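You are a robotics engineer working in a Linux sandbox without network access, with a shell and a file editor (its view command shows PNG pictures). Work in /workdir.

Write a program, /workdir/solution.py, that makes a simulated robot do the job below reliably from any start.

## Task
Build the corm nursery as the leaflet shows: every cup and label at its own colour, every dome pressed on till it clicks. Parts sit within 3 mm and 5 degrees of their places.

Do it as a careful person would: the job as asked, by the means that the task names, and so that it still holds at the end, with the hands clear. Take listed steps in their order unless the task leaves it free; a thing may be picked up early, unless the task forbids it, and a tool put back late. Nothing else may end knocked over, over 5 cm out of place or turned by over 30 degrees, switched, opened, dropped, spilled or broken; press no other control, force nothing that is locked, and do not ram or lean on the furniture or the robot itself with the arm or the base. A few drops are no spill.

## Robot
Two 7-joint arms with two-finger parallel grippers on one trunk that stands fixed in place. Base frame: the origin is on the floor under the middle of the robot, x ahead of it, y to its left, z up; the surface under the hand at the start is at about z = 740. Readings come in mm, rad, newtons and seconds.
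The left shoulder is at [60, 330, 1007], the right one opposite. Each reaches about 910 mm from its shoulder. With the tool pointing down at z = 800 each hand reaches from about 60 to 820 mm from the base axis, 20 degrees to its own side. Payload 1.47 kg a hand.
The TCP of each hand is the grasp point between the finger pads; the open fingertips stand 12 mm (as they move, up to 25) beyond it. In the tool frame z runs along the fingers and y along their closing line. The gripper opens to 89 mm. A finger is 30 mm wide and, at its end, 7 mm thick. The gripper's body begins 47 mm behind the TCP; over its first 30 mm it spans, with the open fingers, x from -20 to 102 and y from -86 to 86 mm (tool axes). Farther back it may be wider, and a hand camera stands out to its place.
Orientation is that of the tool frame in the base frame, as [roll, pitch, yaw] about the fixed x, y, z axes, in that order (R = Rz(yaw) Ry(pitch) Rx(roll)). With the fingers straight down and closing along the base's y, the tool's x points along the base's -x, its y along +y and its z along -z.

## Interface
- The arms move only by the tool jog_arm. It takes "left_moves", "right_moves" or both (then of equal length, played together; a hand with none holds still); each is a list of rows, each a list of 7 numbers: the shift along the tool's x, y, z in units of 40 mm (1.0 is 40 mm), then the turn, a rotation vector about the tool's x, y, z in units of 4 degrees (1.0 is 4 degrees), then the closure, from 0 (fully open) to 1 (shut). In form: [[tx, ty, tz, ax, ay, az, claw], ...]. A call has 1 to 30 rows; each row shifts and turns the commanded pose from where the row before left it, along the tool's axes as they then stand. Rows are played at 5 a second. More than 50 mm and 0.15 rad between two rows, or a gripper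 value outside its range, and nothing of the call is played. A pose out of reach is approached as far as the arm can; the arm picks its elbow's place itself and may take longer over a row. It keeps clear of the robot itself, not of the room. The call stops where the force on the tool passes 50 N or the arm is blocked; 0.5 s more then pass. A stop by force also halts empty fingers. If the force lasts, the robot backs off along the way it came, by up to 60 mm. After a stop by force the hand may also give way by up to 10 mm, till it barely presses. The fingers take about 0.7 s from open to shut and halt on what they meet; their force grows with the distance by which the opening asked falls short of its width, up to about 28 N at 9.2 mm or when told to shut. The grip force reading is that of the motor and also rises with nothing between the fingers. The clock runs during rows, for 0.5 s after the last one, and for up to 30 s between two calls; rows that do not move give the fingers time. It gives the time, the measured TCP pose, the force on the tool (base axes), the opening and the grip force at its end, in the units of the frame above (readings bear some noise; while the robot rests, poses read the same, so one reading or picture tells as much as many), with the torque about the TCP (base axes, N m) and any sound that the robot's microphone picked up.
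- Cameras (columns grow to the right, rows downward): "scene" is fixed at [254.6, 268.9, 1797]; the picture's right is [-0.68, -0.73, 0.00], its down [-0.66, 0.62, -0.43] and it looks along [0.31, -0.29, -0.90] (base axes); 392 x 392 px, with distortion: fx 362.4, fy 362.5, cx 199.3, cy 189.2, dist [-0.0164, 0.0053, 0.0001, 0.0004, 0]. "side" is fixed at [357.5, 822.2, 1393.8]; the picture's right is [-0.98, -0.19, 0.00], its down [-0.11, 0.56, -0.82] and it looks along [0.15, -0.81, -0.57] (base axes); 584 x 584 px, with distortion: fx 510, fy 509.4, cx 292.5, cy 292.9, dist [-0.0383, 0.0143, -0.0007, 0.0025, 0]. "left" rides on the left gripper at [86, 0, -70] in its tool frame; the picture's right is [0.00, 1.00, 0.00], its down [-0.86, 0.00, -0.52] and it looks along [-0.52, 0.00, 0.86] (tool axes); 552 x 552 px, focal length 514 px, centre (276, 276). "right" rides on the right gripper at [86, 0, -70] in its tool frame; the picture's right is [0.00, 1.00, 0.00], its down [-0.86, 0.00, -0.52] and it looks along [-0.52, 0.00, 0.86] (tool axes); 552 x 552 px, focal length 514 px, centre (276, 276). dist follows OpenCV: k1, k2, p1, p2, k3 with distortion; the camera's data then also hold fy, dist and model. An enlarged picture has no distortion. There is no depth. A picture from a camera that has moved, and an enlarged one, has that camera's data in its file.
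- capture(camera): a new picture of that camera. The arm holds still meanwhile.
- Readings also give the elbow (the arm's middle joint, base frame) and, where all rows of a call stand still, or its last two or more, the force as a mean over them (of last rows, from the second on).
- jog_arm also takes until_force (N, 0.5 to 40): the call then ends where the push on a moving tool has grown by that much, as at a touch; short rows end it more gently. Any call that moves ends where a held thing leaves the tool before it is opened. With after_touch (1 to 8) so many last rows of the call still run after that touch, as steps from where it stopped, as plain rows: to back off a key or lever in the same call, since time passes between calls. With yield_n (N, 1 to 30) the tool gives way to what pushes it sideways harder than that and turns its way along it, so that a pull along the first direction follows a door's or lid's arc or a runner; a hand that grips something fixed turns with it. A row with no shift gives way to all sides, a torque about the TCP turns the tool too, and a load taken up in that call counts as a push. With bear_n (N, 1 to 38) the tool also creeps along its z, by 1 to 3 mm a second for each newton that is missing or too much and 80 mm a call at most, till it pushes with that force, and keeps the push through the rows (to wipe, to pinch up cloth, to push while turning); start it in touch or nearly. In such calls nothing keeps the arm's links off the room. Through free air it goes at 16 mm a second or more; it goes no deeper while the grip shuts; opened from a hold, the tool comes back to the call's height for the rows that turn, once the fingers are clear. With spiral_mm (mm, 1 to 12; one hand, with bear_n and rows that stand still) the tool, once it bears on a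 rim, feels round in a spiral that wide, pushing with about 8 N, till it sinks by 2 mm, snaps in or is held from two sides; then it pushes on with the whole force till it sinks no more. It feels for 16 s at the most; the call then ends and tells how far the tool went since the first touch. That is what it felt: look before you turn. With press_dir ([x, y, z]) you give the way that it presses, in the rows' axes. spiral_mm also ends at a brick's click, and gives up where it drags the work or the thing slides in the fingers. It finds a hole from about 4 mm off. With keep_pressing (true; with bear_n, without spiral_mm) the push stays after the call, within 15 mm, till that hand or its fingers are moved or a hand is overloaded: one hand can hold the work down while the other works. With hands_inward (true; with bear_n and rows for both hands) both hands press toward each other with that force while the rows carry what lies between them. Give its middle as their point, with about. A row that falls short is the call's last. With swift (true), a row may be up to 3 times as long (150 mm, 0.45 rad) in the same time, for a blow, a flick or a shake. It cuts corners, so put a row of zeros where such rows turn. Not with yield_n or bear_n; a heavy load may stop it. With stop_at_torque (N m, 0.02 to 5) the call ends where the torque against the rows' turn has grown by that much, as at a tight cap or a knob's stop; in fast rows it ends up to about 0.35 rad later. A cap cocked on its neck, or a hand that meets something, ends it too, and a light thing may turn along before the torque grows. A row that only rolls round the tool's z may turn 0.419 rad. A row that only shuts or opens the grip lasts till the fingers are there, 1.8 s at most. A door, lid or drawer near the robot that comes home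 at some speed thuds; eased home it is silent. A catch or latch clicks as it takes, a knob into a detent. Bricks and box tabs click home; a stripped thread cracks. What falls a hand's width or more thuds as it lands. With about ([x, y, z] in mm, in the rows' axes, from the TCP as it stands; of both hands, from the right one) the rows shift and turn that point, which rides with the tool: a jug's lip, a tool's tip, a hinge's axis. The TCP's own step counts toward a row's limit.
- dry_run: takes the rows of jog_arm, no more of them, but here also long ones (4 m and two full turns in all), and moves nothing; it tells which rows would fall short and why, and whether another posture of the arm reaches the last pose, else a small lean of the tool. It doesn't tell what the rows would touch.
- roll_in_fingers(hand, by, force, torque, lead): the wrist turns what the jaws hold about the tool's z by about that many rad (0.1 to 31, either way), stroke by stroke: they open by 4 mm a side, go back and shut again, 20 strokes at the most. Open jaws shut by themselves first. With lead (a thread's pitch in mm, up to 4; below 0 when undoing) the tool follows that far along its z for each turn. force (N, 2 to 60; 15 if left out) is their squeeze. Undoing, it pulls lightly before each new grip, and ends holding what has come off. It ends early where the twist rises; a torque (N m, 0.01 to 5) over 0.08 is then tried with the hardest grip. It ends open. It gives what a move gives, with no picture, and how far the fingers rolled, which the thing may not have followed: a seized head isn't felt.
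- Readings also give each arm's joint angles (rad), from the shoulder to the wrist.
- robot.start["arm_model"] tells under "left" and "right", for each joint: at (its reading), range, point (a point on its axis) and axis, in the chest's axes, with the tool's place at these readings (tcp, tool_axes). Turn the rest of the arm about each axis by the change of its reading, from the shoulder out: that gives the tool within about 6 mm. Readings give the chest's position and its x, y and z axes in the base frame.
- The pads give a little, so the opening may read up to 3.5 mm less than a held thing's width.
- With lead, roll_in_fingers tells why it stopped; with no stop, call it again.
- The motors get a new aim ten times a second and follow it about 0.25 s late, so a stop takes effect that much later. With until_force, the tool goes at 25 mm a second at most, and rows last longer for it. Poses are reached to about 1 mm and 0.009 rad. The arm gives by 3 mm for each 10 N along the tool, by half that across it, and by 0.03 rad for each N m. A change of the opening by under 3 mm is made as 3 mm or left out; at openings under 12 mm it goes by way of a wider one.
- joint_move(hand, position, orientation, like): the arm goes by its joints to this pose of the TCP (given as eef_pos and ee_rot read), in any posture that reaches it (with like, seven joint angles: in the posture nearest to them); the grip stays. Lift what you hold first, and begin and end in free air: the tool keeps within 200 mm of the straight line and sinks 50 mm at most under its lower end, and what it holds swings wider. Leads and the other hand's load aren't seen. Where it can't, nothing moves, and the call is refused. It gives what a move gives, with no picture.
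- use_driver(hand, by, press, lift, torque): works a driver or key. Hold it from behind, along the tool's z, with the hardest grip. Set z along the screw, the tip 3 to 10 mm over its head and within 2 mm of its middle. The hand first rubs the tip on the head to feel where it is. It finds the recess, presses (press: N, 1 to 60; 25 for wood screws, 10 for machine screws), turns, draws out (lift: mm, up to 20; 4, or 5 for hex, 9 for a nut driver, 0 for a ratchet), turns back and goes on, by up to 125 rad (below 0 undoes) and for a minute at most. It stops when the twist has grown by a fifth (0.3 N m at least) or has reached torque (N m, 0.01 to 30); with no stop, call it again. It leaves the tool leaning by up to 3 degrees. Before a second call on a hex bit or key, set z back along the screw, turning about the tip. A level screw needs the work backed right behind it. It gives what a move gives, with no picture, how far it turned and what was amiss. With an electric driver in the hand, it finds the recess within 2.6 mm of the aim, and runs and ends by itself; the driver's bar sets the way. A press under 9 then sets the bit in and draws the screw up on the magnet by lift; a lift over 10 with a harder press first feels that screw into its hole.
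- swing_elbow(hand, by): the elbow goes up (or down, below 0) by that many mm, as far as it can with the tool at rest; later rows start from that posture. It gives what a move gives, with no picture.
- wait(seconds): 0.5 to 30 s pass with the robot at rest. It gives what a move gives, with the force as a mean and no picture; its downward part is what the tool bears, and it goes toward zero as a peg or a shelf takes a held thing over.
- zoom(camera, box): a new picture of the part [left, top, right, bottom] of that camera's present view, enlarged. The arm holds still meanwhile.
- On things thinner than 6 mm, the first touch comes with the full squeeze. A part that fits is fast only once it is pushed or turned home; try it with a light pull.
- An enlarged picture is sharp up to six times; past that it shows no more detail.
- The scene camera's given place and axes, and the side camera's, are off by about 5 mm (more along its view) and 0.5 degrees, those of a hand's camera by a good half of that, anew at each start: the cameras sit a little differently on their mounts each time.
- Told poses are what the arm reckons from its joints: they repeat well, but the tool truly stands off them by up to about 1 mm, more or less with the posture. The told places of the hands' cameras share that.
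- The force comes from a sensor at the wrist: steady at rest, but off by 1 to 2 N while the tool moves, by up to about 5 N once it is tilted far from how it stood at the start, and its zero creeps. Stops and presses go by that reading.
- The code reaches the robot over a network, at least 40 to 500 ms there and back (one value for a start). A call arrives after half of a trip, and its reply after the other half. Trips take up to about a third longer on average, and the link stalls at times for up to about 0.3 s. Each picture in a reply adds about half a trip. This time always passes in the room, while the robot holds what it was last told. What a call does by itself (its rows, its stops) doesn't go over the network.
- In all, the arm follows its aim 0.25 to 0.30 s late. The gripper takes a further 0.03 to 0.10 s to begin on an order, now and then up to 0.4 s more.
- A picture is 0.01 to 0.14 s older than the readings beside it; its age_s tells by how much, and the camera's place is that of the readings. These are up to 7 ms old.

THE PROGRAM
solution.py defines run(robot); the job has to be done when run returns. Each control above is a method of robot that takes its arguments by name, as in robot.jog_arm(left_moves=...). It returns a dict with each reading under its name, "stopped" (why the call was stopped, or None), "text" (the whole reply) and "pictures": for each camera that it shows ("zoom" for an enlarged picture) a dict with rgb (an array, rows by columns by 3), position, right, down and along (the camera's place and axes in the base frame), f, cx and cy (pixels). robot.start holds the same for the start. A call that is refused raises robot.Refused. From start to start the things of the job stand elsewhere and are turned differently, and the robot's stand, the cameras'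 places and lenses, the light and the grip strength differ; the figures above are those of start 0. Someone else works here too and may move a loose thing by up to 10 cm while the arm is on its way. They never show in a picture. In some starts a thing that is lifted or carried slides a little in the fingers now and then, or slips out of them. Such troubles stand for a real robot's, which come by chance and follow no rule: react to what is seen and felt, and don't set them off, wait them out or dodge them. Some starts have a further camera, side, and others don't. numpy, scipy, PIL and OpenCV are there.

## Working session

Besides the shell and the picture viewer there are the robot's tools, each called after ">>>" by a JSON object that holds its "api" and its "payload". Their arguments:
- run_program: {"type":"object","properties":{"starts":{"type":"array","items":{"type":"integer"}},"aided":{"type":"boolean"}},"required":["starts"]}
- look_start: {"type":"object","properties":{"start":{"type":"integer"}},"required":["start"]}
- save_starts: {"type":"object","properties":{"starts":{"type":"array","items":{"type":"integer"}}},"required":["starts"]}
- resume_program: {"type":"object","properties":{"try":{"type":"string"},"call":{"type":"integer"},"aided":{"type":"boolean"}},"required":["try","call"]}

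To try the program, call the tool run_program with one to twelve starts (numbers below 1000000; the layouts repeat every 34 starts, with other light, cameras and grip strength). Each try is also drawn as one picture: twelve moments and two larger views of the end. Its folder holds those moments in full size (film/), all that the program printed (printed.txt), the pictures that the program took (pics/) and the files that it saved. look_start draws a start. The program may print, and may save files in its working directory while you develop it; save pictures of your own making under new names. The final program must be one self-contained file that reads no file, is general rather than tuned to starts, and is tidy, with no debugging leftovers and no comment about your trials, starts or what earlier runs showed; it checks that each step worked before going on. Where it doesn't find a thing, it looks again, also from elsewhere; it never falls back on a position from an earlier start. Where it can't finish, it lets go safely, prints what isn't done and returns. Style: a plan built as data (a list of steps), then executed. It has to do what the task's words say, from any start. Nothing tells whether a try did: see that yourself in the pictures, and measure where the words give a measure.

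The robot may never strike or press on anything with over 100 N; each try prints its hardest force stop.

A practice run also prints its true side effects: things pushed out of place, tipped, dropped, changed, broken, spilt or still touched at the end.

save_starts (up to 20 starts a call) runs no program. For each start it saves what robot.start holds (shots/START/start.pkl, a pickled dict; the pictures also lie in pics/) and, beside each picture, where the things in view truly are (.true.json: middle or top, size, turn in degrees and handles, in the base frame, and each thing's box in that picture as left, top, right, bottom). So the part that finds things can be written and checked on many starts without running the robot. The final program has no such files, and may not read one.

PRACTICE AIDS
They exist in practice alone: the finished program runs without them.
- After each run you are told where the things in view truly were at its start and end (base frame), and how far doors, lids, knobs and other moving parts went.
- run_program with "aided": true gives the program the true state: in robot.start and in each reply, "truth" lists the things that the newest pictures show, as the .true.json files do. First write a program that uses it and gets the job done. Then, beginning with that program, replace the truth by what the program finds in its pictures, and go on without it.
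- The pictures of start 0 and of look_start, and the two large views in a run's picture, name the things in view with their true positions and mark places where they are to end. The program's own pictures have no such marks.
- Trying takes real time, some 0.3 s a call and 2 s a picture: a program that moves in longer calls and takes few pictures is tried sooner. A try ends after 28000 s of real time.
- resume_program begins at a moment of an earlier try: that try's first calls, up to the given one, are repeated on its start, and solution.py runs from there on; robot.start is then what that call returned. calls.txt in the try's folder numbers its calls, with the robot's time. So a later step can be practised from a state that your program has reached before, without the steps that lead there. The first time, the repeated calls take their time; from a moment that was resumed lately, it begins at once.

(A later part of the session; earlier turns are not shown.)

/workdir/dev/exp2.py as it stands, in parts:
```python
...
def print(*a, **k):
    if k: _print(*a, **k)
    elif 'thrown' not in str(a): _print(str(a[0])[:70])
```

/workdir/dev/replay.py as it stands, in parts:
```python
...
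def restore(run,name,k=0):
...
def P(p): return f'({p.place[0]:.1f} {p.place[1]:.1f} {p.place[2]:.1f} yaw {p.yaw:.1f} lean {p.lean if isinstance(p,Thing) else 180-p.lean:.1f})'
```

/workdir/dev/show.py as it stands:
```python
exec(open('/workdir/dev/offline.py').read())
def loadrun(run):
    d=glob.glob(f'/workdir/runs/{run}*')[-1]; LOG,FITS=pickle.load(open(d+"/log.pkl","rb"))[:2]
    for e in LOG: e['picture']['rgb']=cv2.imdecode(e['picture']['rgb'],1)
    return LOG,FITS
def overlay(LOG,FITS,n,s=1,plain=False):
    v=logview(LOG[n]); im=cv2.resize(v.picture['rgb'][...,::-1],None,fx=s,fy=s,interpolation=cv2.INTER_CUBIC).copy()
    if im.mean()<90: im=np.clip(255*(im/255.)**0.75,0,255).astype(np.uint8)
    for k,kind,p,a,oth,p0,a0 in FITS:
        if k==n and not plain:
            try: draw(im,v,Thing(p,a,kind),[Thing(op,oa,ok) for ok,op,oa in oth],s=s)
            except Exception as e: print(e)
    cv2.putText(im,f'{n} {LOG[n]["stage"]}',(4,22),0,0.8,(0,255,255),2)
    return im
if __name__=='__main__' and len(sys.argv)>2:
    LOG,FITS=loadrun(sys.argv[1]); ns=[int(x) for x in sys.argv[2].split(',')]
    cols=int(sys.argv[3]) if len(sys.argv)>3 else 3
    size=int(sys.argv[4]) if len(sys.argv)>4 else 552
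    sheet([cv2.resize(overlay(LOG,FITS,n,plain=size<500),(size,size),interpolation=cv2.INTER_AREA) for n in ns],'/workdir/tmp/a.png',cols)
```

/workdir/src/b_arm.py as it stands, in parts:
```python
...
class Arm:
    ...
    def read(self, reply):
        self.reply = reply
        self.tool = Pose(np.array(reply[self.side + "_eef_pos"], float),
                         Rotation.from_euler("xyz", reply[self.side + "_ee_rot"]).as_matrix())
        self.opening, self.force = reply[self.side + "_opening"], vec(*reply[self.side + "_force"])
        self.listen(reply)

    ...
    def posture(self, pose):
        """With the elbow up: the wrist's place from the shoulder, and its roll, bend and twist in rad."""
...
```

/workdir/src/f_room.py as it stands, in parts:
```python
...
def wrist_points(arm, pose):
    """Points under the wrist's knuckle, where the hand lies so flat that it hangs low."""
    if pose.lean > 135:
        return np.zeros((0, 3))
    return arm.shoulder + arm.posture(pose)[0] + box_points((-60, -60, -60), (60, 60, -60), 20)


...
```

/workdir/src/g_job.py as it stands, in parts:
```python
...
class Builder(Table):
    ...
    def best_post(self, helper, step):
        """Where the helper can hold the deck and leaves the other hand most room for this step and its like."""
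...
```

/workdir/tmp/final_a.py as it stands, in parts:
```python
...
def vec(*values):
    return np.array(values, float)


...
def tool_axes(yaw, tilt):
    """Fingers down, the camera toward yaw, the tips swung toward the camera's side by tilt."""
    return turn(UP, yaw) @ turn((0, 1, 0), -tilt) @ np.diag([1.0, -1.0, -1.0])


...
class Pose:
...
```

```bash
cd /workdir && sed -n 1560,2060p solution.py
```

```text
        while self.missing():
            self.search(*self.missing()[0])


# ---------------------------------------------------------------- handling the parts

TRIES, DETOURS, DETOUR_COST, DRAG_LENGTH = 8, 2, 45.0, 48.0
STEADYING_PUSH, CLICKING_PUSHES = 4.0, (8, 14, 18, 22, 27, 32)  # N


@dataclass
class Way:
    """Which arm takes which part, and the tool's pose in the frame of the part and of its seat."""
    cost: float
    arm: Arm
    part: Thing
    hold: Hold
    pick: Pose
    put: Pose = None


class Builder(Table):
    """Does the steps of the plan."""

    def ways(self, part, hold, tilts):
        relief = Relief.of_things(self.things(but=part))
        for arm, tilt in product(self.arms, tilts):
            if arm.mate.post and arm.sign * (arm.mate.tool.place[1] - part.place[1]) > 0:
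                continue
            cost, pick = best_grip(arm, part, hold, tilt, hold.gap, relief, self.clutter)
            if pick:
                cost += 3 * len(arm.shortfalls) + 15 * bool(arm.post) - arm.sign * part.place[1] / 1000
                yield tilt, Way(cost, arm, part, hold, pick)

    def candidates(self, step):
        """The loose parts that suit the step; of those that have strayed, the nearest comes before all others."""
        parts = [part for part in self.loose if part.sort == (step.kind, step.colour)]
        strays = [part for part in parts if part.stray]
        return [min(strays, key=lambda part: apart(part, self.seat(step)))] if strays else parts

    def best_slot(self, arm, label, hold, tilt):
        """The cost, the grip and the place in the stand's frame of the best free slot for the label."""
        relief, labels = Relief.of_things(self.things(but=label)), [part for part in self.loose if part.kind == "label"]
        slots = [Thing(vec(*slot), kind="label", colour=label.colour) for slot in STAND_SLOTS]
        return min(((*best_grip(arm, self.stand.carry(slot), hold, tilt, hold.release, relief, self.clutter), slot)
                    for slot in slots if all(apart(self.stand.carry(slot), other) > 10 for other in labels)),
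                   key=lambda option: option[0], default=(np.inf, None, None))

    def righting_cost(self, way, tilt):
        """How hard it will be to stand up a part that is held at this tilt."""
        if way.part.kind == "label":
            return min(self.best_slot(way.arm, way.part, way.hold, tilt)[0], 30)
        most = TIPPING_LEAN[way.part.kind]
        tool = Pose(np.zeros(3), tool_axes(0, tilt - np.clip(tilt, -most, most)))
        foot = tool.carry(way.part.carry(way.pick).relate(way.part)).lowest
        grounded = tool.point(hand_points(way.hold.width))[:, 2].min() < foot + 1.0
        return 30.0 if grounded or tool.lean < 112 else (tilt / 60) ** 2

    def choose_way(self, step):
        """The best way of a part to its seat or, failing that, to a better place on the table."""
        parts, seat, hold = self.candidates(step), self.seat(step), FITTING_HOLDS[step.kind]
        relief = Relief.of_things(self.things(but=parts[0] if len(parts) == 1 else None))
        puts = {(arm, tilt): best_grip(arm, seat, hold, tilt, hold.release, relief, self.clutter)
                for arm in self.arms for tilt in FITTING_TILTS}
        ways = [replace(way, cost=way.cost + puts[way.arm, tilt][0] + tilt / 12, put=puts[way.arm, tilt][1])
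                for part in parts if part.lean < 45 or part.kind == "label"
                for tilt, way in self.ways(part, hold, FITTING_TILTS)]
        if min((way.cost for way in ways), default=np.inf) > DETOUR_COST:
            ways += [replace(way, cost=way.cost + DETOUR_COST + extra + self.righting_cost(way, tilt))
                     for part in parts for other, tilts, extra in shifting_holds(part)
                     for tilt, way in self.ways(part, other, tilts)]
        return min((way for way in ways if way.cost < np.inf), key=lambda way: way.cost, default=None)

    def look_closely(self, view, part):
        fit = locate([view], part, 8, 4 * (part.kind in ("deck", "label") or part.lean > 45), self.neighbours(part))
        if fit.match < (0.7 if part.kind == "deck" else 0.4) or not (part.stray or likeness(view, fit) > 0.3):
            raise Trouble(f"the {part.kind} isn't where it was")
        return fit

    def pick(self, way):
        arm, hold, kind = way.arm, way.hold, way.part.kind
        self.use(arm, helped=True)
        arm.claw, self.doubted = 0.0, way.part
        part = self.look_closely(self.hover(arm, way.part.carry(way.pick), 45), way.part)
        pose = part.carry(way.pick)
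        arm.claw = 1 - (hold.width + hold.gap) / FULL_OPENING
        height = arm.aim.place[2] - pose.place[2]
        arm.move(pose.moved(UP * height))
        grazing = Relief.of_things(self.things(but=way.part)).overlap(pose.point(hand_points(hold.width)), 0) > -2.0
        touched = arm.lower(height - 8 * grazing, 5.0, 5.0) or grazing and arm.lower(14, 1.5, 3.0)
        if touched and arm.tool.place[2] - pose.place[2] > 3.0:
            raise Trouble(f"the hand met something on its way to the {kind}")
        arm.set_opening(0)
        if not arm.grips(hold.width):
            raise Trouble(f"the fingers didn't close on the {kind}")
        self.loose.remove(way.part)
        held = arm.tool.relate(part)
        arm.held = held.moved((0, -held.point((hold.centre, 0, hold.low))[1], 0))
        arm.hold, arm.origin, self.doubted = hold, part, None

    def measure_load(self, view, arm, jolted=False):
        """Finds how the part sits in the fingers; it may have slid. A label seen edge on shows only its height well."""
        if not arm.grips(arm.hold.width):
            raise Trouble(f"the {arm.held.kind} slipped out of the fingers")
        load, frame, pivot = arm.load, arm.tool.axes, arm.tool.point((0, 0, tip_depth(arm.hold.width) - 7))
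        if load.kind == "label" and arm.hold.width < 6 and not jolted:
            load = rough = sweep([view], load.moved(-3 * UP), (0, 0, 5, 0, 0, 0), step=0.7)
        else:
            rough = sweep([view], load, (9, 0, 9, 0, 12, 0), frame=frame, pivot=pivot)
        play = (2, 0.5, 2, 0.7, 1.5, 1.0 * (load.kind == "deck"))
        kept, slid = (settle([view], guess, play, frame=frame, pivot=pivot) for guess in (load, rough))
        arm.held = arm.tool.relate(slid if slid.match > kept.match + 0.12 else kept)

    def measure_seat(self, view, step, load):
        """The step's seat as it shows in a picture taken over it."""
        if step.kind != "deck":
            self.measure_nursery([view], [load])
        seat = self.seat(step)
        if step.kind == "leg":
            peg = locate([view], replace(seat, kind="peg"), 3, 0, [load])
            return seat.moved((peg.place - seat.place) * (peg.match > 0.4))
        if step.kind == "dome":
            cup = Thing(seat.place - UP * CUP_STEP, kind="cup")
            deck = next(part for part in self.fitted() if part.kind == "deck")
            return seat.moved(settle([view], cup, (1, 1, 0, 0, 0, 0), [load, deck]).place - cup.place)
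        return seat

    def insert(self, arm, seat):
        """Brings the held part down into the seat; tells whether it got as deep as it should."""
        spin = arm.load.yaw - seat.yaw
        spin = spin if arm.hold.sides is ALL_ROUND else 180 * round(spin / 180)
        goal = replace(seat, axes=turn(UP, spin) @ seat.axes).carry(arm.held.inverse())
        seating, height = SEATING[seat.kind], arm.aim.place[2] - goal.place[2]
        arm.move(goal.moved(UP * height))
        if arm.lower(height - seating.entry - 6, 5.0, 5.0):
            return False
        arm.move(goal.moved(UP * (seating.entry + 6) + (goal.place - arm.tool.place) * (0.6, 0.6, 0)))
        if not arm.lower(seating.entry + 13, 2.0, 4.0):
            return False
        for push in seating.pushes:
            if not arm.grips(arm.hold.width):
                return False
            arm.press(push, 10)
            short = arm.tool.place[2] - goal.place[2]
            if short < 2.0:
                break
        if self.clicked:
            arm.lean(1.5)
        return short < seating.slack

    def let_go(self, arm):
        """Opens the fingers and lifts the hand off the part, which is given back as it then stands."""
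        part, arm.held = arm.load, None
        arm.set_opening(arm.hold.width + arm.hold.release)
        return part

    def put(self, arm, pose, measure_seat):
        """Carries the held part to the pose and brings it home in the seat that measure_seat finds there."""
        kind = arm.held.kind
        for attempt in range(3):
            view = self.hover(arm, pose.drawn_back(22 * (kind != "deck")), SEATING[kind].entry + 12)
            self.measure_load(view, arm, jolted=attempt > 0)
            if self.insert(arm, measure_seat(view)):
                return self.let_go(arm)
            self.back_off(arm)
        raise Trouble(f"the {kind} doesn't go home")

    def resting_attitudes(self, arm):
        """Attitudes of the tool, each with its cost, that stand its load up or leave it as it lay."""
        options = [(arm.origin.axes @ arm.held.axes.T, 20)]
        if arm.held.kind in TIPPING_LEAN:
            most = TIPPING_LEAN[arm.held.kind]
            leans = (0, most / 2, most) if abs(arm.held_tilt) > 30 else (0,)
            options = options * bool(arm.origin.lean > 45) + [
                (tool_axes(0, arm.held_tilt - np.sign(arm.held_tilt) * lean), 6 * lean / most) for lean in leans]
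        return options

    def next_grip(self, arm):
        """The arm and the tilt with which the held part is best stood up, should it be left lying."""
        if arm.held.kind != "label":
            return arm, 55
        costs = {(taker, tilt): self.best_slot(taker, arm.held, RIGHTING_HOLDS["label"][1], tilt)[0] + 60 / abs(tilt)
                 for taker, tilt in product(self.arms, (-60, -50, -40, -30, -20, 60, 70))}
        return min(costs, key=costs.get)

    def free_places(self, arm, near):
        """Poses of the tool that leave its load on a bare part of the table, best first."""
        relief, found, (taker, tilt) = Relief.of_things(self.things()), [], self.next_grip(arm)
        points = hand_points(arm.hold.width, arm.hold.width + arm.hold.release)
        spots = [vec(x, y, TABLE) for x in range(320, 801, 20) for y in range(-480, 481, 20)]
        spots = sorted([vec(*near.place[:2], TABLE), *spots], key=lambda spot: np.linalg.norm(spot - near.place))
        for (axes, extra), spin in product(self.resting_attitudes(arm), range(0, 360, 20)):
            pose = Pose(np.zeros(3), turn(UP, spin + arm.tool.yaw - heading(axes[:, 0])) @ axes)
            load, margin = pose.carry(arm.held), 8 if arm.held.kind == "deck" else 26
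            foot = vec(*load.place[:2], max(min(load.lowest, pose.point(points)[:, 2].min() - 1.2), load.lowest - 4.0))
            pose, cloud = pose.moved(-foot), load.skin - foot + UP
            bare = (spot for spot in spots
                    if max(ground.overlap(cloud + spot, margin) for ground in (relief, self.clutter)) < 0)
            for spot in islice((spot for spot in bare if arm.reaches(pose.moved(spot))), 12):
                cost = pose_cost(arm, pose.moved(spot), points, relief, self.clutter)
                cost += np.linalg.norm(spot - near.place) / 80
                if load.lean > 45:
                    regrip = Pose(vec(*(spot + pose.place)[:2], TABLE + 34),
                                  tool_axes(heading(np.sign(tilt) * load.axes[:, 2]), tilt - 90 * np.sign(tilt)))
                    cost += min(pose_cost(taker, regrip, points, relief, self.clutter), 60)
                found.append((cost + extra + abs(wrap(spin)) / 120, pose.moved(spot)))
        return [pose for cost, pose in sorted(found, key=lambda pair: pair[0]) if cost < np.inf]

    def return_label(self, arm):
        """Puts the held label into a free slot of the stand, if the hand gets to one."""
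        _, grip, slot = self.best_slot(arm, arm.held, arm.hold, arm.held_tilt)
        if grip is None:
            return None

        def measure_slot(view):
            labels = [part for part in self.loose if part.kind == "label"]
            self.stand = locate([view], self.stand, 5, 3, [arm.load, *labels])
            return self.stand.carry(slot)
        self.put(arm, self.stand.carry(slot).carry(grip), measure_slot)
        return self.stand.carry(slot)

    def stand_on_table(self, arm, near):
        """Leaves the held part on a bare place, upright if the arm can turn it so."""
        places = self.free_places(arm, near)
        while places:
            meant = places[0].carry(arm.held)
            self.measure_load(self.hover(arm, places[0], 25), arm)
            pose = meant.moved(UP * (arm.load.place[2] - meant.place[2])).carry(arm.held.inverse())
            if arm.reaches(pose):
                arm.move(pose)
            if arm.lower(arm.load.lowest - TABLE + 8, 3.0, 3.0) and arm.load.lowest < TABLE + 8:
                part = self.let_go(arm)
                upright = replace(part, place=vec(*part.place[:2], TABLE), axes=turn(UP, part.yaw), stray=False)
                return upright if part.lean < 45 else part
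            self.back_off(arm)
            places = [other for other in places if apart(other, places[0]) > 70]
        raise Trouble(f"there is no room to set the {arm.held.kind} down")

    def set_down(self, arm, near):
        """Stands the held part on the table, or a label in the stand."""
        part = arm.held.kind == "label" and self.return_label(arm) or self.stand_on_table(arm, near)
        self.loose.append(part)
        self.back_off(arm)
        if part.stray:
            raise Trouble(f"the {part.kind} had to be laid down another way round")

    def drag(self, part):
        """Rolls a lying part into the open under the tips of the shut fingers."""
        relief, skin, options = Relief.of_things(self.things(but=part)), part.skin, []
        top = skin[skin[:, 2] > skin[:, 2].max() - 1.5].mean(0)
        for yaw in heading(part.axes[:, 2]) + np.arange(0, 360, 30):
            way = turn(UP, yaw)[:, 0]
            crowding = sum(max(ground.overlap(skin + length * way, margin), 0) for ground in (relief, self.clutter)
                           for length in (15, 25, 35) for margin in (0, 6, 12))
            for arm, side, tilt in product(self.arms, (yaw, yaw + 180), (0, 15, 30)):
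                axes = tool_axes(side, tilt)
                pose = Pose(top - 12 * way - tip_depth(0) * axes[:, 2] + UP * 15 * np.sin(np.radians(tilt)), axes)
                cost = sum(pose_cost(arm, end, hand_points(0), relief, self.clutter)
                           for end in (pose.moved(UP * 2), pose.moved(UP * 2 + DRAG_LENGTH * way)))
                options.append((cost + crowding + tilt + 60 * abs(way @ part.axes[:, 2]), arm, pose, way))
        cost, arm, pose, way = min(options, key=lambda option: option[0])
        if cost < np.inf:
            self.use(arm)
            arm.claw = 1.0
            self.travel(arm, pose.moved(UP * 20))
            if arm.lower(28, 2.0, 2.5):
                arm.press(4, 20, DRAG_LENGTH * way)
            self.back_off(arm)

    def steps_like(self, step):
        """The step, and those still open that do the same at other seats."""
        return [step] + [other for other in self.plan if (other.action, other.kind) == (step.action, step.kind)
                         and other is not step and other not in self.done]

    def best_post(self, helper, step):
        """Where the helper can hold the deck and leaves the other hand most room for this step and its like."""
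        deck = next(part for part in self.fitted() if part.kind == "deck")
        relief, seats, options = Relief.of_things(self.things()), [], []
        holds = {tilt: FITTING_HOLDS[step.kind] if step.kind else PRESSING_HOLDS[tilt] for tilt in (0, 14, 26)}
        fingers, fist = hand_points(holds[0].width, holds[0].width + holds[0].release), hand_points(0)
        for seat in map(self.seat, self.steps_like(step)):
            poses = [seat.carry(hold.pose(side, tilt)) for tilt, hold in holds.items() for side in hold.sides]
            grips = [(pose_cost(helper.mate, pose, fingers, relief, self.clutter) + (180 - pose.lean) / 12,
                      pose.point(fingers)) for pose in poses]
            seats.append(sorted(grips, key=lambda grip: grip[0])[:60:1 + len(grips) // 50])
        for pose in steadying_poses(deck):
            own_side = -helper.sign * pose.axes[1, 2]
            cost = pose_cost(helper, pose.moved(UP * 3), fist, relief, self.clutter) - 2 * own_side
            if own_side > 0.15 and cost < 12:
                post = Relief.of_shut_hand(pose)
                costs = [min(own + crowding(points, post) for own, points in grips) for grips in seats]
                options.append((cost + costs[0] / 4 + min(max(costs), 30), pose))
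        cost, pose = min(options, key=lambda option: option[0], default=(np.inf, None))
        return pose if cost < np.inf else None

    def steady(self, helper, step):
        """Holds the deck down with the helper's fingertips, if there is room; the other hand holds it till then."""
        pose = self.best_post(helper, step)
        if pose is None:
            return
        self.use(helper, helped=True)
        helper.claw = 1.0
        self.travel(helper, pose.moved(UP * 30))
        if helper.lower(25, 2.5, 3.0):
            raise Trouble("the hand met something on its way to the deck")
        helper.press(STEADYING_PUSH, 10, keep_pressing=True)
        if abs(helper.tool.place[2] - pose.place[2]) > 4.0:
            raise Trouble("the hand didn't come to rest on the deck")
        helper.post = Relief.of_shut_hand(helper.tool)

    def pressing_pose(self, arm, step):
        """The cost and the tool's pose, in the seat's frame, of the best way to have the fingertips over a knob."""
        relief, seat, options = Relief.of_things(self.things()), self.seat(step), []
        for tilt, hold in PRESSING_HOLDS.items():
            cost, pose = best_grip(arm, seat, hold, tilt, 0, relief, self.clutter)
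            options.append((cost + tilt / 3, pose))
        return min(options, key=lambda option: option[0])

    def choose_presser(self, step):
        """The arm that presses a dome, and its pose; the other one is brought to steady the deck."""
        def effort(arm):
            return not arm.mate.post, sum(min(self.pressing_pose(arm, other)[0], 50) for other in self.steps_like(step))

        for arm in sorted(self.arms, key=effort):
            if not arm.mate.post:
                self.steady(arm.mate, step)
            if pose := self.pressing_pose(arm, step)[1]:
                return arm, pose
        raise Trouble("no hand gets to the dome's knob")

    def reopen(self, action, seat=None):
        """Takes the steps with this action, at one seat or at all, off the list of those done."""
        self.done = [step for step in self.done if step.action != action or seat not in (None, step.seat)]

    def tick_off(self, step, clicked):
        """Notes that the step's part is in its seat, and what that means for the dome's click there."""
        top = (*step.seat[:2], DOME_FOOT)
        if step.kind == "dome":
            self.reopen("press_home", top)
            (self.clicked.add if clicked else self.clicked.discard)(top)
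        if step.kind == CAPPED:
            self.clicked.add(top)
            self.done += [other for other in self.plan if other.seat in (step.seat, top) and other not in self.done]
        else:
            self.done.append(step)

    def empty_hands(self):
        """Sets down whatever is still held and lifts the hands clear."""
        for arm in (arm for arm in self.arms if not arm.post):
            if arm.held and arm.grips(arm.hold.width):
                self.set_down(arm, arm.origin)
            elif arm.claw > 0:
                arm.held = None
                arm.set_opening(max(arm.opening, 0) + 8)
                self.swing(arm, arm.rest)
            arm.claw = 0.0

    # ---- the actions of the plan

    def prepare(self, step):
        for arm in self.arms:
            self.swing(arm, arm.rest)
        self.scan()
        self.measure_mounts()
        self.find_all()

    def open_way(self, step):
        """A way of a part straight to its seat; if there is none, the part is first stood up or moved."""
        for _ in range(DETOURS + 1):
            way, part = self.choose_way(step), self.candidates(step)[0]
            if not (way and way.put) and any(arm.post for arm in self.arms):
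                self.use(None)
                way = self.choose_way(step)
            if way is None:
                if part.lean > 45:
                    self.drag(part)
                break
            if way.put:
                return way
            self.pick(way)
            self.set_down(way.arm, way.part if way.part.stray else self.seat(step))
        raise Trouble(f"no hand gets both to a {step.kind} and to its seat")

    def fit(self, step):
        """Takes a part to its seat and checks that it shows there."""
        if step.kind == "cup" and any(part.sort == (CAPPED, step.colour) for part in self.loose):
            step = replace(step, kind=CAPPED)
        way = self.open_way(step)
        if self.clicked and not way.arm.mate.post:
            self.steady(way.arm.mate, step)
            way = self.open_way(step)
        arm = way.arm
        if step.kind == "deck":
            self.measure_nursery(self.close_ups(self.base.place + UP * DECK_FOOT, 300, arm), self.loose_deck())
        self.pick(way)
        clicks = self.heard["snap"]
        part = self.put(arm, self.seat(step).carry(way.put), lambda view: self.measure_seat(view, step, arm.load))
        if step.kind == "deck" and abs(wrap(part.yaw - self.base.yaw)) > 90:
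            self.base = replace(self.base, axes=turn(UP, 180) @ self.base.axes)
        self.tick_off(step, self.heard["snap"] > clicks)
        self.back_off(arm)
        arm.claw = 0.0
        height = self.seat(step).carry(way.put).place[2]
        view = self.hover(arm, replace(arm.tool, place=vec(*arm.tool.place[:2], height)), 45)
        if not self.holds([view], step):
            raise Trouble(f"the {step.kind} doesn't show in its seat")

    def press_home(self, step):
        """Presses a dome's knob with the shut fingertips, harder and harder till it clicks."""
        arm, pose = self.choose_presser(step)
        self.use(arm, helped=True)
        arm.claw = 1.0
        view = self.hover(arm, self.seat(step).carry(pose).drawn_back(5 + 1.2 * (180 - pose.lean)), 40)
        self.measure_nursery([view])
        if not self.holds([view], replace(step, kind="dome")):
            raise Trouble("the dome doesn't show on its cup")
        pose, clicks = self.seat(step).carry(pose), self.heard["snap"]
        arm.move(pose.moved(UP * (arm.aim.place[2] - pose.place[2])), pose.moved(UP * 4))
        touched = arm.lower(PRESSING_GAP + 12, 1.0, 3.0) and arm.tool.place[2] < pose.place[2] + 1.0
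        for push in CLICKING_PUSHES if touched else ():
            arm.lean(push)
            if self.heard["snap"] > clicks:
                self.clicked.add(step.seat)
                break
        arm.ease_off()
        self.back_off(arm)
        if not touched or step.seat not in self.clicked:
            self.reopen("fit", step.seat)
            raise Trouble("the dome didn't click")

    def press_loose(self, step):
        """Presses the domes again, the highest first, as long as one that was heard to pop hasn't clicked anew."""
        presses = [other for other in self.plan if other.action == "press_home"]

        def all_fast():
            return self.heard["snap"] - self.heard["pop"] >= len(presses)

        if all_fast():
            return
        views = self.close_ups(self.base.place + UP * DECK_FOOT, 330)
        for press in sorted(presses, key=lambda press: -self.seated(views, replace(press, kind="dome")).place[2]):
            if not all_fast():
                self.press_home(press)

    def sign_off(self, step):
        undone = self.inspect()
        if undone:
            raise Trouble("not in place: " + ", ".join(step.name for step in undone))
        self.use(None)

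    def execute(self, refusal):
        """Works through the plan; after any trouble it takes stock anew and goes on from the first open step."""
        troubles, lost = Counter(), False
        while step := next((step for step in self.plan if step not in self.done), None):
            pops = self.heard["pop"]
            try:
                if lost:
                    self.empty_hands()
                    if step.action != "prepare":
                        self.scan()
                        self.find_all()
                    lost = False
                else:
                    getattr(self, step.action)(step)
                    self.done += [step] * (step not in self.done)
                if self.heard["pop"] > pops:
                    raise Trouble("a dome was heard to come loose")
            except (Trouble, refusal) as trouble:
                print(f"{step.name}: {trouble}")
                arm = max(self.arms, key=lambda arm: (not arm.post, apart(arm.tool, arm.rest)))
                arm.snags.append(arm.tool)
                self.last_mishap = arm.tool
                self.reopen("press_loose")
                troubles[step], lost = troubles[step] + 1, True
                if troubles[step] >= TRIES:
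                    self.done = [other for other in self.done if other is not step]
                    return

    def release(self, arm):
        """Lowers a part that couldn't be set down in a better place till it rests on something, and lets go."""
        if arm.held:
            arm.lower(arm.load.lowest - TABLE + 8, 3.0, 3.0)
            self.let_go(arm)
            self.back_off(arm)

    def stand_down(self, refusal):
        """Leaves the hands empty and clear, as far as that can be done."""
        for action, *arguments in ((self.empty_hands,), *[(self.release, arm) for arm in self.arms], (self.use, None)):
            try:
                action(*arguments)
            except (Trouble, refusal) as trouble:
                print(f"while clearing the hands: {trouble}")


def run(robot):
    plan = build_plan()
    builder = Builder(robot, plan)
    builder.execute(robot.Refused)
    builder.stand_down(robot.Refused)
    open_steps = [step.name for step in plan if step not in builder.done]
    print("Not done: " + "; ".join(open_steps) if open_steps else "The nursery is built.")
```

```bash
cd /workdir && cat dev/replay.py | head -60; ls runs | tail -30; ls runs/048_start99
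```

```text
import os
exec(open('/workdir/dev/show.py').read().split("if __name__")[0])
class R: start=pickle.load(open('/workdir/shots/0/start.pkl','rb'))
def restore(run,name,k=0):
    LOG,FITS=loadrun(run); d=glob.glob(f'/workdir/runs/{run}*')[-1]
    st=[s for s in pickle.load(open(d+'/states.pkl','rb')) if s[0]==name]
    if k is None: return [(s[1],s[2]) for s in st]
    _,n,args,done,base,stand,loose,vn=st[k][:8]
    b=Builder(R,build_plan()); b.done=[b.plan[i+(i>=24 and int(os.path.basename(d)[:3])<=46)] for i in done]
    T=lambda t:Thing(*t)
    b.base,b.stand,b.loose=T(base),T(stand),[T(t) for t in loose]
    b.tints={a:wood_tint([logview(LOG[i]) for i in vn if LOG[i]['side']==a.side]) for a in b.arms}
    def V(i):
        v=logview(LOG[i]); sort_colours(v,b.tints[b.arms[LOG[i]['side']=='right']]); v.n=i; return v
    b.views=[V(i) for i in vn]; b.V=V; b.n=n; b.args=args; b.LOG=LOG
    b.backdrops=[find_backdrop(V(i),b.things()) for i in range(8)]
    b.clutter=Relief.of_clutter(find_clutter(b.views,b.things()))
    return b
def P(p): return f'({p.place[0]:.1f} {p.place[1]:.1f} {p.place[2]:.1f} yaw {p.yaw:.1f} lean {p.lean if isinstance(p,Thing) else 180-p.lean:.1f})'
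047_start98
048_start100
048_start101
048_start102
048_start103
048_start104
048_start105
048_start106
048_start99
049_start107
049_start108
049_start109
049_start110
049_start111
049_start112
049_start113
049_start114
050_start105
050_start110
050_start51
050_start71
050_start75
050_start76
050_start98
050_start99
051_start99
052_start99
053_start99
054_start99
055_start99
calls.txt
dbg.txt
film
film.png
log.pkl
pics
printed.txt
solution.py
states.pkl
```

```bash
cd /workdir && cat > tmp/chk1.py <<'EOF'
exec(open('/workdir/dev/replay.py').read())
import time
L=restore('048_start99','choose_way',None)
print(len(L), L[-3:])
b=restore('048_start99','choose_way',len(L)-1)
for st in [s for s in b.plan if s.action=='press_home'][:1]+[s for s in b.plan if s.kind=='label']:
    for a in b.arms:
        t=time.time(); p=b.best_post(a,st); print(st.name,a.side,P(p) if p else None,round(time.time()-t,1))
a=b.arms[0]
for z in (815.1,):
    pose=Pose(vec(356.2,-147,z),tool_axes(-71.6,77.7)); print(wrist_points(a,pose)[:,2].min(), a.shoulder+a.posture(pose)[0])
EOF
python3 tmp/chk1.py
```

```text
20 [(77, []), (77, []), (80, [])]
dome on white cup 1 pressed till it clicks left (454.6 253.8 799.2 yaw -14.8 lean 60.0) 1.5
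dome on white cup 1 pressed till it clicks right (475.0 -13.6 805.5 yaw 25.2 lean 30.0) 0.9
white label in its socket left None 1.0
white label in its socket right None 0.9
purple label in its socket left (454.6 253.8 799.2 yaw -14.8 lean 60.0) 0.5
purple label in its socket right (475.0 -13.6 805.5 yaw 25.2 lean 30.0) 0.9
733.4643666978834 [272.67  96.39 793.46]
```

>>> {"api": "run_program", "payload": {"starts": [115,116,117,118,119,120,121,122]}}

```text
start 115: the program ran to its end; ended at 1215 s after 546 calls; force stops 0; side effects: none; picture: runs/056_start115/film.png
truly, at the start (base frame, mm): nursery base middle [537.0, -111.0, 750.0], turned -92.0 degrees; deck leg middle [741.0, -493.0, 760.0], turned -121.0 degrees; deck leg middle [359.0, -392.0, 760.0], turned 143.0 degrees; deck leg middle [674.0, -503.0, 760.0], turned -163.0 degrees; deck leg middle [739.0, -266.0, 760.0], turned -112.0 degrees; cup deck middle [722.0, -100.0, 754.0], turned -90.0 degrees; white corm cup middle [361.0, 69.0, 776.0], turned 164.0 degrees; white corm cup middle [549.0, 155.0, 776.0], turned 2.0 degrees; white corm cup middle [638.0, 82.0, 776.0], turned 170.0 degrees; white name label middle [551.0, 293.0, 787.0], turned -82.0 degrees; purple corm cup middle [457.0, 238.0, 776.0], turned -58.0 degrees; purple corm cup middle [489.0, 82.0, 776.0], turned 75.0 degrees; purple corm cup middle [709.0, 213.0, 776.0], turned -166.0 degrees; purple name label middle [610.0, 302.0, 787.0], turned -82.0 degrees; clear dome middle [528.0, -298.0, 767.0], turned 88.0 degrees; clear dome middle [613.0, -315.0, 767.0], turned 81.0 degrees
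truly, at the end (base frame, mm): nursery base middle [538.0, -109.0, 750.0], turned -92.0 degrees; deck leg middle [587.0, -232.0, 766.0], turned -124.0 degrees; deck leg middle [479.0, -228.0, 766.0], turned -138.0 degrees; deck leg middle [597.0, 10.0, 766.0], turned 174.0 degrees; deck leg middle [489.0, 14.0, 766.0], turned -72.0 degrees; cup deck middle [539.0, -109.0, 791.0], turned -92.0 degrees; white corm cup middle [499.0, -197.0, 789.0], turned -158.0 degrees; white corm cup middle [502.0, -127.0, 789.0], turned 49.0 degrees; white corm cup middle [505.0, -58.0, 789.0], turned 108.0 degrees; white name label middle [514.0, -5.0, 820.0], turned -92.0 degrees; purple corm cup middle [574.0, -130.0, 789.0], turned -102.0 degrees; purple corm cup middle [572.0, -200.0, 789.0], turned -6.0 degrees; purple corm cup middle [577.0, -60.0, 789.0], turned -119.0 degrees; purple name label middle [571.0, -7.0, 820.0], turned -92.0 degrees; clear dome middle [577.0, -60.0, 822.0], turned 86.0 degrees; clear dome middle [499.0, -197.0, 822.0], turned 79.0 degrees
The nursery is built.

start 116: the program ran to its end; ended at 2214 s after 1050 calls; force stops 1, the hardest at 50 N; side effects: none; picture: runs/056_start116/film.png
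truly, at the start (base frame, mm): nursery base middle [469.0, 44.0, 750.0], turned -152.0 degrees; deck leg middle [777.0, -216.0, 760.0], turned 17.0 degrees; deck leg middle [516.0, -215.0, 760.0], turned 67.0 degrees; deck leg middle [425.0, -344.0, 760.0], turned 20.0 degrees; deck leg middle [790.0, -152.0, 760.0], turned -134.0 degrees; cup deck middle [721.0, 62.0, 754.0], turned -87.0 degrees; white corm cup middle [489.0, 226.0, 776.0], turned 17.0 degrees; white corm cup middle [607.0, 340.0, 776.0], turned 108.0 degrees; white corm cup middle [685.0, 263.0, 776.0], turned 169.0 degrees; white name label middle [491.0, 462.0, 787.0], turned -96.0 degrees; purple corm cup middle [392.0, 328.0, 776.0], turned 170.0 degrees; purple corm cup middle [581.0, 238.0, 776.0], turned -156.0 degrees; purple corm cup middle [727.0, 371.0, 776.0], turned 83.0 degrees; purple name label middle [551.0, 456.0, 787.0], turned -96.0 degrees; clear dome middle [499.0, -153.0, 767.0], turned 76.0 degrees; clear dome middle [600.0, -145.0, 767.0], turned -59.0 degrees
truly, at the end (base frame, mm): nursery base middle [469.0, 44.0, 750.0], turned -152.0 degrees; deck leg middle [388.0, -61.0, 766.0], turned 15.0 degrees; deck leg middle [338.0, 35.0, 766.0], turned -125.0 degrees; cup deck middle [471.0, 44.0, 791.0], turned -152.0 degrees; white corm cup middle [374.0, 34.0, 789.0], turned 15.0 degrees; white corm cup middle [499.0, 99.0, 789.0], turned 156.0 degrees; white corm cup middle [437.0, 66.0, 789.0], turned 167.0 degrees; white name label middle [399.0, 280.0, 741.0], turned 162.0 degrees; purple corm cup middle [409.0, -30.0, 789.0], turned 67.0 degrees; purple corm cup middle [471.0, 2.0, 789.0], turned 102.0 degrees; purple corm cup middle [532.0, 36.0, 789.0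], turned 70.0 degrees; purple name label middle [551.0, 456.0, 787.0], turned -96.0 degrees; clear dome middle [532.0, 36.0, 822.0], turned 83.0 degrees; clear dome middle [374.0, 34.0, 822.0], turned -50.0 degrees; clear dome middle [499.0, 99.0, 822.0], turned 63.0 degrees; clear dome middle [471.0, 2.0, 822.0], turned -155.0 degrees
dome on white cup 1: the fingers didn't close on the dome
white label in its socket: the left arm was stopped: stopped in row 14 (left hand): the held thing left the tool; the commanded pose is now the measured one
white label in its socket: the label had to be laid down another way round
white label in its socket: the fingers didn't close on the label
white label in its socket: the fingers didn't close on the label
white label in its socket: the fingers didn't close on the label
white label in its socket: the fingers didn't close on the label
white label in its socket: the fingers didn't close on the label
white label in its socket: the fingers didn't close on the label
Not done: no dome loose; white label in its socket; purple label in its socket; look over the finished nursery

start 117: the program ran to its end; ended at 1467 s after 596 calls; force stops 0; side effects: none; picture: runs/056_start117/film.png
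truly, at the start (base frame, mm): nursery base middle [544.0, -88.0, 750.0], turned -95.0 degrees; deck leg middle [674.0, -275.0, 760.0], turned -134.0 degrees; deck leg middle [657.0, -334.0, 760.0], turned 160.0 degrees; deck leg middle [774.0, -487.0, 760.0], turned -49.0 degrees; deck leg middle [420.0, -215.0, 760.0], turned 164.0 degrees; cup deck middle [722.0, -100.0, 754.0], turned -90.0 degrees; white corm cup middle [391.0, 72.0, 776.0], turned 124.0 degrees; white corm cup middle [630.0, 181.0, 776.0], turned 14.0 degrees; white corm cup middle [754.0, 113.0, 776.0], turned 35.0 degrees; white name label middle [538.0, 301.0, 787.0], turned -83.0 degrees; purple corm cup middle [513.0, 143.0, 776.0], turned -145.0 degrees; purple corm cup middle [594.0, 105.0, 776.0], turned -99.0 degrees; purple corm cup middle [738.0, 235.0, 776.0], turned -1.0 degrees; purple name label middle [598.0, 307.0, 787.0], turned -83.0 degrees; clear dome middle [503.0, -298.0, 767.0], turned -30.0 degrees; clear dome middle [590.0, -302.0, 767.0], turned 84.0 degrees
truly, at the end (base frame, mm): nursery base middle [544.0, -88.0, 750.0], turned -95.0 degrees; deck leg middle [608.0, 28.0, 766.0], turned -107.0 degrees; deck leg middle [501.0, 37.0, 766.0], turned -166.0 degrees; deck leg middle [587.0, -213.0, 766.0], turned -63.0 degrees; deck leg middle [479.0, -204.0, 766.0], turned 167.0 degrees; cup deck middle [544.0, -89.0, 791.0], turned -95.0 degrees; white corm cup middle [513.0, -36.0, 789.0], turned 70.0 degrees; white corm cup middle [507.0, -106.0, 789.0], turned 149.0 degrees; white corm cup middle [500.0, -175.0, 789.0], turned -97.0 degrees; white name label middle [526.0, 16.0, 820.0], turned -95.0 degrees; purple corm cup middle [572.0, -181.0, 789.0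], turned 163.0 degrees; purple corm cup middle [578.0, -112.0, 789.0], turned -146.0 degrees; purple corm cup middle [584.0, -42.0, 789.0], turned 45.0 degrees; purple name label middle [581.0, 12.0, 820.0], turned -95.0 degrees; clear dome middle [578.0, -112.0, 822.0], turned -26.0 degrees; clear dome middle [500.0, -175.0, 822.0], turned 90.0 degrees
white cup 1 in its ring: the left arm was stopped: stopped in row 5 (left hand): the held thing left the tool; the commanded pose is now the measured one
The nursery is built.

start 118: the program ran to its end; ended at 2155 s after 868 calls; force stops 0; side effects: none; picture: runs/056_start118/film.png
truly, at the start (base frame, mm): nursery base middle [448.0, 86.0, 750.0], turned 58.0 degrees; deck leg middle [830.0, -145.0, 760.0], turned -128.0 degrees; deck leg middle [671.0, -307.0, 760.0], turned 176.0 degrees; deck leg middle [660.0, -265.0, 760.0], turned 39.0 degrees; deck leg middle [854.0, -269.0, 760.0], turned -88.0 degrees; cup deck middle [719.0, 66.0, 754.0], turned -86.0 degrees; white corm cup middle [446.0, 307.0, 776.0], turned -45.0 degrees; white corm cup middle [655.0, 372.0, 776.0], turned 140.0 degrees; white corm cup middle [756.0, 309.0, 776.0], turned 95.0 degrees; white name label middle [607.0, 447.0, 787.0], turned -71.0 degrees; purple corm cup middle [457.0, 426.0, 776.0], turned -16.0 degrees; purple corm cup middle [665.0, 275.0, 776.0], turned -156.0 degrees; purple corm cup middle [754.0, 435.0, 776.0], turned -168.0 degrees; purple name label middle [664.0, 467.0, 787.0], turned -71.0 degrees; clear dome middle [518.0, -125.0, 767.0], turned 101.0 degrees; clear dome middle [619.0, -139.0, 767.0], turned -17.0 degrees
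truly, at the end (base frame, mm): nursery base middle [448.0, 86.0, 750.0], turned 58.0 degrees; deck leg middle [465.0, 217.0, 766.0], turned -116.0 degrees; deck leg middle [557.0, 161.0, 766.0], turned -135.0 degrees; deck leg middle [339.0, 11.0, 766.0], turned 88.0 degrees; deck leg middle [431.0, -45.0, 766.0], turned -94.0 degrees; cup deck middle [449.0, 86.0, 791.0], turned -122.0 degrees; white corm cup middle [372.0, 29.0, 789.0], turned -16.0 degrees; white corm cup middle [409.0, 88.0, 789.0], turned 143.0 degrees; white corm cup middle [445.0, 147.0, 789.0], turned 4.0 degrees; white name label middle [607.0, 447.0, 787.0], turned -71.0 degrees; purple corm cup middle [470.0, 50.0, 789.0], turned -87.0 degrees; purple corm cup middle [507.0, 110.0, 789.0], turned -137.0 degrees; purple corm cup middle [433.0, -10.0, 789.0], turned 138.0 degrees; purple name label middle [664.0, 467.0, 787.0], turned -71.0 degrees; clear dome middle [372.0, 29.0, 823.0], turned 110.0 degrees; clear dome middle [409.0, 88.0, 823.0], turned -8.0 degrees
purple cup 1 in its ring: the left arm was stopped: stopped in row 13 (left hand): the held thing left the tool; the commanded pose is now the measured one
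dome on purple cup 3: the fingers didn't close on the dome
dome on purple cup 3: the fingers didn't close on the dome
dome on purple cup 3: no hand gets both to a dome and to its seat
dome on purple cup 3: no hand gets both to a dome and to its seat
dome on purple cup 3: no hand gets both to a dome and to its seat
dome on purple cup 3: no hand gets both to a dome and to its seat
dome on purple cup 3: no hand gets both to a dome and to its seat
dome on purple cup 3: no hand gets both to a dome and to its seat
Not done: dome on purple cup 3; dome on white cup 1 pressed till it clicks; dome on white cup 2 pressed till it clicks; dome on white cup 3 pressed till it clicks; dome on purple cup 1 pressed till it clicks; dome on purple cup 2 pressed till it clicks; dome on purple cup 3 pressed till it clicks; no dome loose; white label in its socket; purple label in its socket; look over the finished nursery

start 119: the program ran to its end; ended at 1512 s after 662 calls; force stops 0; side effects: none; picture: runs/056_start119/film.png
truly, at the start (base frame, mm): nursery base middle [541.0, 93.0, 750.0], turned -93.0 degrees; deck leg middle [430.0, -100.0, 760.0], turned -168.0 degrees; deck leg middle [810.0, -222.0, 760.0], turned -167.0 degrees; deck leg middle [430.0, -152.0, 760.0], turned -101.0 degrees; deck leg middle [804.0, -183.0, 760.0], turned 162.0 degrees; cup deck middle [709.0, 107.0, 754.0], turned -88.0 degrees; white corm cup middle [516.0, 290.0, 776.0], turned -64.0 degrees; white corm cup middle [626.0, 402.0, 776.0], turned 119.0 degrees; white corm cup middle [721.0, 310.0, 776.0], turned -73.0 degrees; white name label middle [460.0, 486.0, 787.0], turned -117.0 degrees; purple corm cup middle [404.0, 292.0, 776.0], turned 173.0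 degrees; purple corm cup middle [630.0, 320.0, 776.0], turned -168.0 degrees; purple corm cup middle [674.0, 510.0, 776.0], turned 146.0 degrees; purple name label middle [513.0, 459.0, 787.0], turned -117.0 degrees; clear dome middle [524.0, -191.0, 767.0], turned -9.0 degrees; clear dome middle [556.0, -101.0, 767.0], turned 95.0 degrees
truly, at the end (base frame, mm): nursery base middle [542.0, 94.0, 750.0], turned -92.0 degrees; deck leg middle [591.0, -29.0, 766.0], turned -131.0 degrees; deck leg middle [493.0, 217.0, 766.0], turned -140.0 degrees; deck leg middle [483.0, -24.0, 766.0], turned -84.0 degrees; deck leg middle [601.0, 213.0, 766.0], turned -141.0 degrees; cup deck middle [542.0, 94.0, 791.0], turned -92.0 degrees; white corm cup middle [502.0, 6.0, 789.0], turned -18.0 degrees; white corm cup middle [506.0, 76.0, 789.0], turned 126.0 degrees; white corm cup middle [509.0, 146.0, 789.0], turned -140.0 degrees; white name label middle [519.0, 199.0, 820.0], turned 88.0 degrees; purple corm cup middle [575.0, 3.0, 789.0], turned 130.0 degrees; purple corm cup middle [578.0, 73.0, 789.0], turned 142.0 degrees; purple corm cup middle [581.0, 143.0, 789.0], turned -167.0 degrees; purple name label middle [575.0, 197.0, 820.0], turned 88.0 degrees; clear dome middle [578.0, 73.0, 822.0], turned -1.0 degrees; clear dome middle [581.0, 143.0, 822.0], turned 102.0 degrees
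purple cup 2 in its ring: the left arm was stopped: stopped in row 10 (left hand): the held thing left the tool; the commanded pose is now the measured one
dome on white cup 1: the dome isn't where it was
The nursery is built.

start 120: the program ran to its end; ended at 1148 s after 557 calls; force stops 0; side effects: none; picture: runs/056_start120/film.png
truly, at the start (base frame, mm): nursery base middle [403.0, 4.0, 750.0], turned -170.0 degrees; deck leg middle [326.0, -179.0, 760.0], turned -44.0 degrees; deck leg middle [729.0, -353.0, 760.0], turned -129.0 degrees; deck leg middle [407.0, -220.0, 760.0], turned -45.0 degrees; deck leg middle [405.0, -134.0, 760.0], turned -169.0 degrees; cup deck middle [706.0, 43.0, 754.0], turned -96.0 degrees; white corm cup middle [372.0, 255.0, 776.0], turned 91.0 degrees; white corm cup middle [455.0, 240.0, 776.0], turned 32.0 degrees; white corm cup middle [686.0, 238.0, 776.0], turned 156.0 degrees; white name label middle [603.0, 449.0, 787.0], turned -83.0 degrees; purple corm cup middle [418.0, 380.0, 776.0], turned 147.0 degrees; purple corm cup middle [571.0, 177.0, 776.0], turned 18.0 degrees; purple corm cup middle [771.0, 345.0, 776.0], turned -60.0 degrees; purple name label middle [663.0, 457.0, 787.0], turned -83.0 degrees; clear dome middle [512.0, -161.0, 767.0], turned 54.0 degrees; clear dome middle [604.0, -155.0, 767.0], turned 94.0 degrees
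truly, at the end (base frame, mm): nursery base middle [403.0, 4.0, 750.0], turned -170.0 degrees; deck leg middle [513.0, 79.0, 766.0], turned -14.0 degrees; deck leg middle [275.0, 36.0, 766.0], turned -89.0 degrees; deck leg middle [294.0, -70.0, 766.0], turned -23.0 degrees; deck leg middle [532.0, -27.0, 766.0], turned -148.0 degrees; cup deck middle [404.0, 5.0, 791.0], turned -170.0 degrees; white corm cup middle [309.0, 25.0, 789.0], turned 67.0 degrees; white corm cup middle [379.0, 37.0, 789.0], turned 22.0 degrees; white corm cup middle [448.0, 50.0, 789.0], turned -174.0 degrees; white name label middle [500.0, 51.0, 820.0], turned 10.0 degrees; purple corm cup middle [391.0, -33.0, 789.0], turned -163.0 degrees; purple corm cup middle [460.0, -21.0, 789.0], turned -12.0 degrees; purple corm cup middle [322.0, -46.0, 789.0], turned -9.0 degrees; purple name label middle [511.0, -4.0, 820.0], turned 10.0 degrees; clear dome middle [322.0, -46.0, 822.0], turned 65.0 degrees; clear dome middle [391.0, -33.0, 822.0], turned 104.0 degrees
The nursery is built.

start 121: the program ran to its end; ended at 1477 s after 719 calls; force stops 0; side effects: none; picture: runs/056_start121/film.png
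truly, at the start (base frame, mm): nursery base middle [451.0, 111.0, 750.0], turned 179.0 degrees; deck leg middle [436.0, -5.0, 760.0], turned -44.0 degrees; deck leg middle [543.0, -13.0, 760.0], turned 179.0 degrees; deck leg middle [562.0, -298.0, 760.0], turned 70.0 degrees; deck leg middle [293.0, -136.0, 760.0], turned -135.0 degrees; cup deck middle [722.0, 50.0, 754.0], turned -90.0 degrees; white corm cup middle [468.0, 256.0, 776.0], turned 102.0 degrees; white corm cup middle [605.0, 337.0, 776.0], turned 130.0 degrees; white corm cup middle [706.0, 277.0, 776.0], turned 136.0 degrees; white name label middle [439.0, 456.0, 787.0], turned -114.0 degrees; purple corm cup middle [448.0, 343.0, 776.0], turned -180.0 degrees; purple corm cup middle [575.0, 244.0, 776.0], turned -164.0 degrees; purple corm cup middle [621.0, 423.0, 776.0], turned -125.0 degrees; purple name label middle [494.0, 431.0, 787.0], turned -114.0 degrees; clear dome middle [509.0, -101.0, 767.0], turned 56.0 degrees; clear dome middle [595.0, -61.0, 767.0], turned 172.0 degrees
truly, at the end (base frame, mm): nursery base middle [451.0, 111.0, 750.0], turned 179.0 degrees; deck leg middle [572.0, 56.0, 766.0], turned -46.0 degrees; deck leg middle [330.0, 59.0, 766.0], turned -162.0 degrees; deck leg middle [331.0, 167.0, 766.0], turned 108.0 degrees; deck leg middle [573.0, 164.0, 766.0], turned -96.0 degrees; cup deck middle [452.0, 111.0, 791.0], turned 179.0 degrees; white corm cup middle [503.0, 147.0, 789.0], turned 108.0 degrees; white corm cup middle [433.0, 147.0, 789.0], turned 126.0 degrees; white corm cup middle [363.0, 149.0, 789.0], turned 130.0 degrees; white name label middle [555.0, 138.0, 820.0], turned 179.0 degrees; purple corm cup middle [361.0, 76.0, 789.0],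 turned -138.0 degrees; purple corm cup middle [432.0, 76.0, 789.0], turned -123.0 degrees; purple corm cup middle [501.0, 74.0, 789.0], turned -174.0 degrees; purple name label middle [554.0, 82.0, 820.0], turned 179.0 degrees; clear dome middle [501.0, 74.0, 822.0], turned 65.0 degrees; clear dome middle [363.0, 149.0, 822.0], turned -179.0 degrees
deck on the legs: the deck doesn't show in its seat
white cup 1 in its ring: the cup isn't where it was
white cup 1 in its ring: the nursery isn't where it was
The nursery is built.

start 122: the program ran to its end; ended at 1097 s after 538 calls; force stops 0; side effects: none; picture: runs/056_start122/film.png
truly, at the start (base frame, mm): nursery base middle [534.0, -6.0, 750.0], turned -94.0 degrees; deck leg middle [447.0, -251.0, 760.0], turned 52.0 degrees; deck leg middle [394.0, -132.0, 760.0], turned 6.0 degrees; deck leg middle [660.0, -407.0, 760.0], turned 173.0 degrees; deck leg middle [734.0, -283.0, 760.0], turned 75.0 degrees; cup deck middle [723.0, 20.0, 754.0], turned -89.0 degrees; white corm cup middle [444.0, 196.0, 776.0], turned 56.0 degrees; white corm cup middle [618.0, 299.0, 776.0], turned 107.0 degrees; white corm cup middle [797.0, 263.0, 776.0], turned 69.0 degrees; white name label middle [456.0, 374.0, 787.0], turned -77.0 degrees; purple corm cup middle [525.0, 281.0, 776.0], turned 169.0 degrees; purple corm cup middle [700.0, 209.0, 776.0], turned -164.0 degrees; purple corm cup middle [712.0, 286.0, 776.0], turned -90.0 degrees; purple name label middle [515.0, 387.0, 787.0], turned -77.0 degrees; clear dome middle [526.0, -205.0, 767.0], turned 96.0 degrees; clear dome middle [611.0, -209.0, 767.0], turned 84.0 degrees
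truly, at the end (base frame, mm): nursery base middle [534.0, -6.0, 750.0], turned -93.0 degrees; deck leg middle [472.0, -123.0, 766.0], turned 59.0 degrees; deck leg middle [487.0, 118.0, 766.0], turned 32.0 degrees; deck leg middle [595.0, 111.0, 766.0], turned 119.0 degrees; deck leg middle [580.0, -130.0, 766.0], turned 81.0 degrees; cup deck middle [534.0, -6.0, 791.0], turned -94.0 degrees; white corm cup middle [498.0, -24.0, 789.0], turned 92.0 degrees; white corm cup middle [502.0, 46.0, 789.0], turned 42.0 degrees; white corm cup middle [493.0, -94.0, 789.0], turned 16.0 degrees; white name label middle [513.0, 99.0, 820.0], turned -94.0 degrees; purple corm cup middle [565.0, -99.0, 789.0], turned 125.0 degrees; purple corm cup middle [570.0, -29.0, 789.0], turned 152.0 degrees; purple corm cup middle [574.0, 41.0, 789.0], turned -82.0 degrees; purple name label middle [569.0, 95.0, 820.0], turned -93.0 degrees; clear dome middle [565.0, -99.0, 822.0], turned 103.0 degrees; clear dome middle [570.0, -29.0, 822.0], turned 90.0 degrees
The nursery is built.
```

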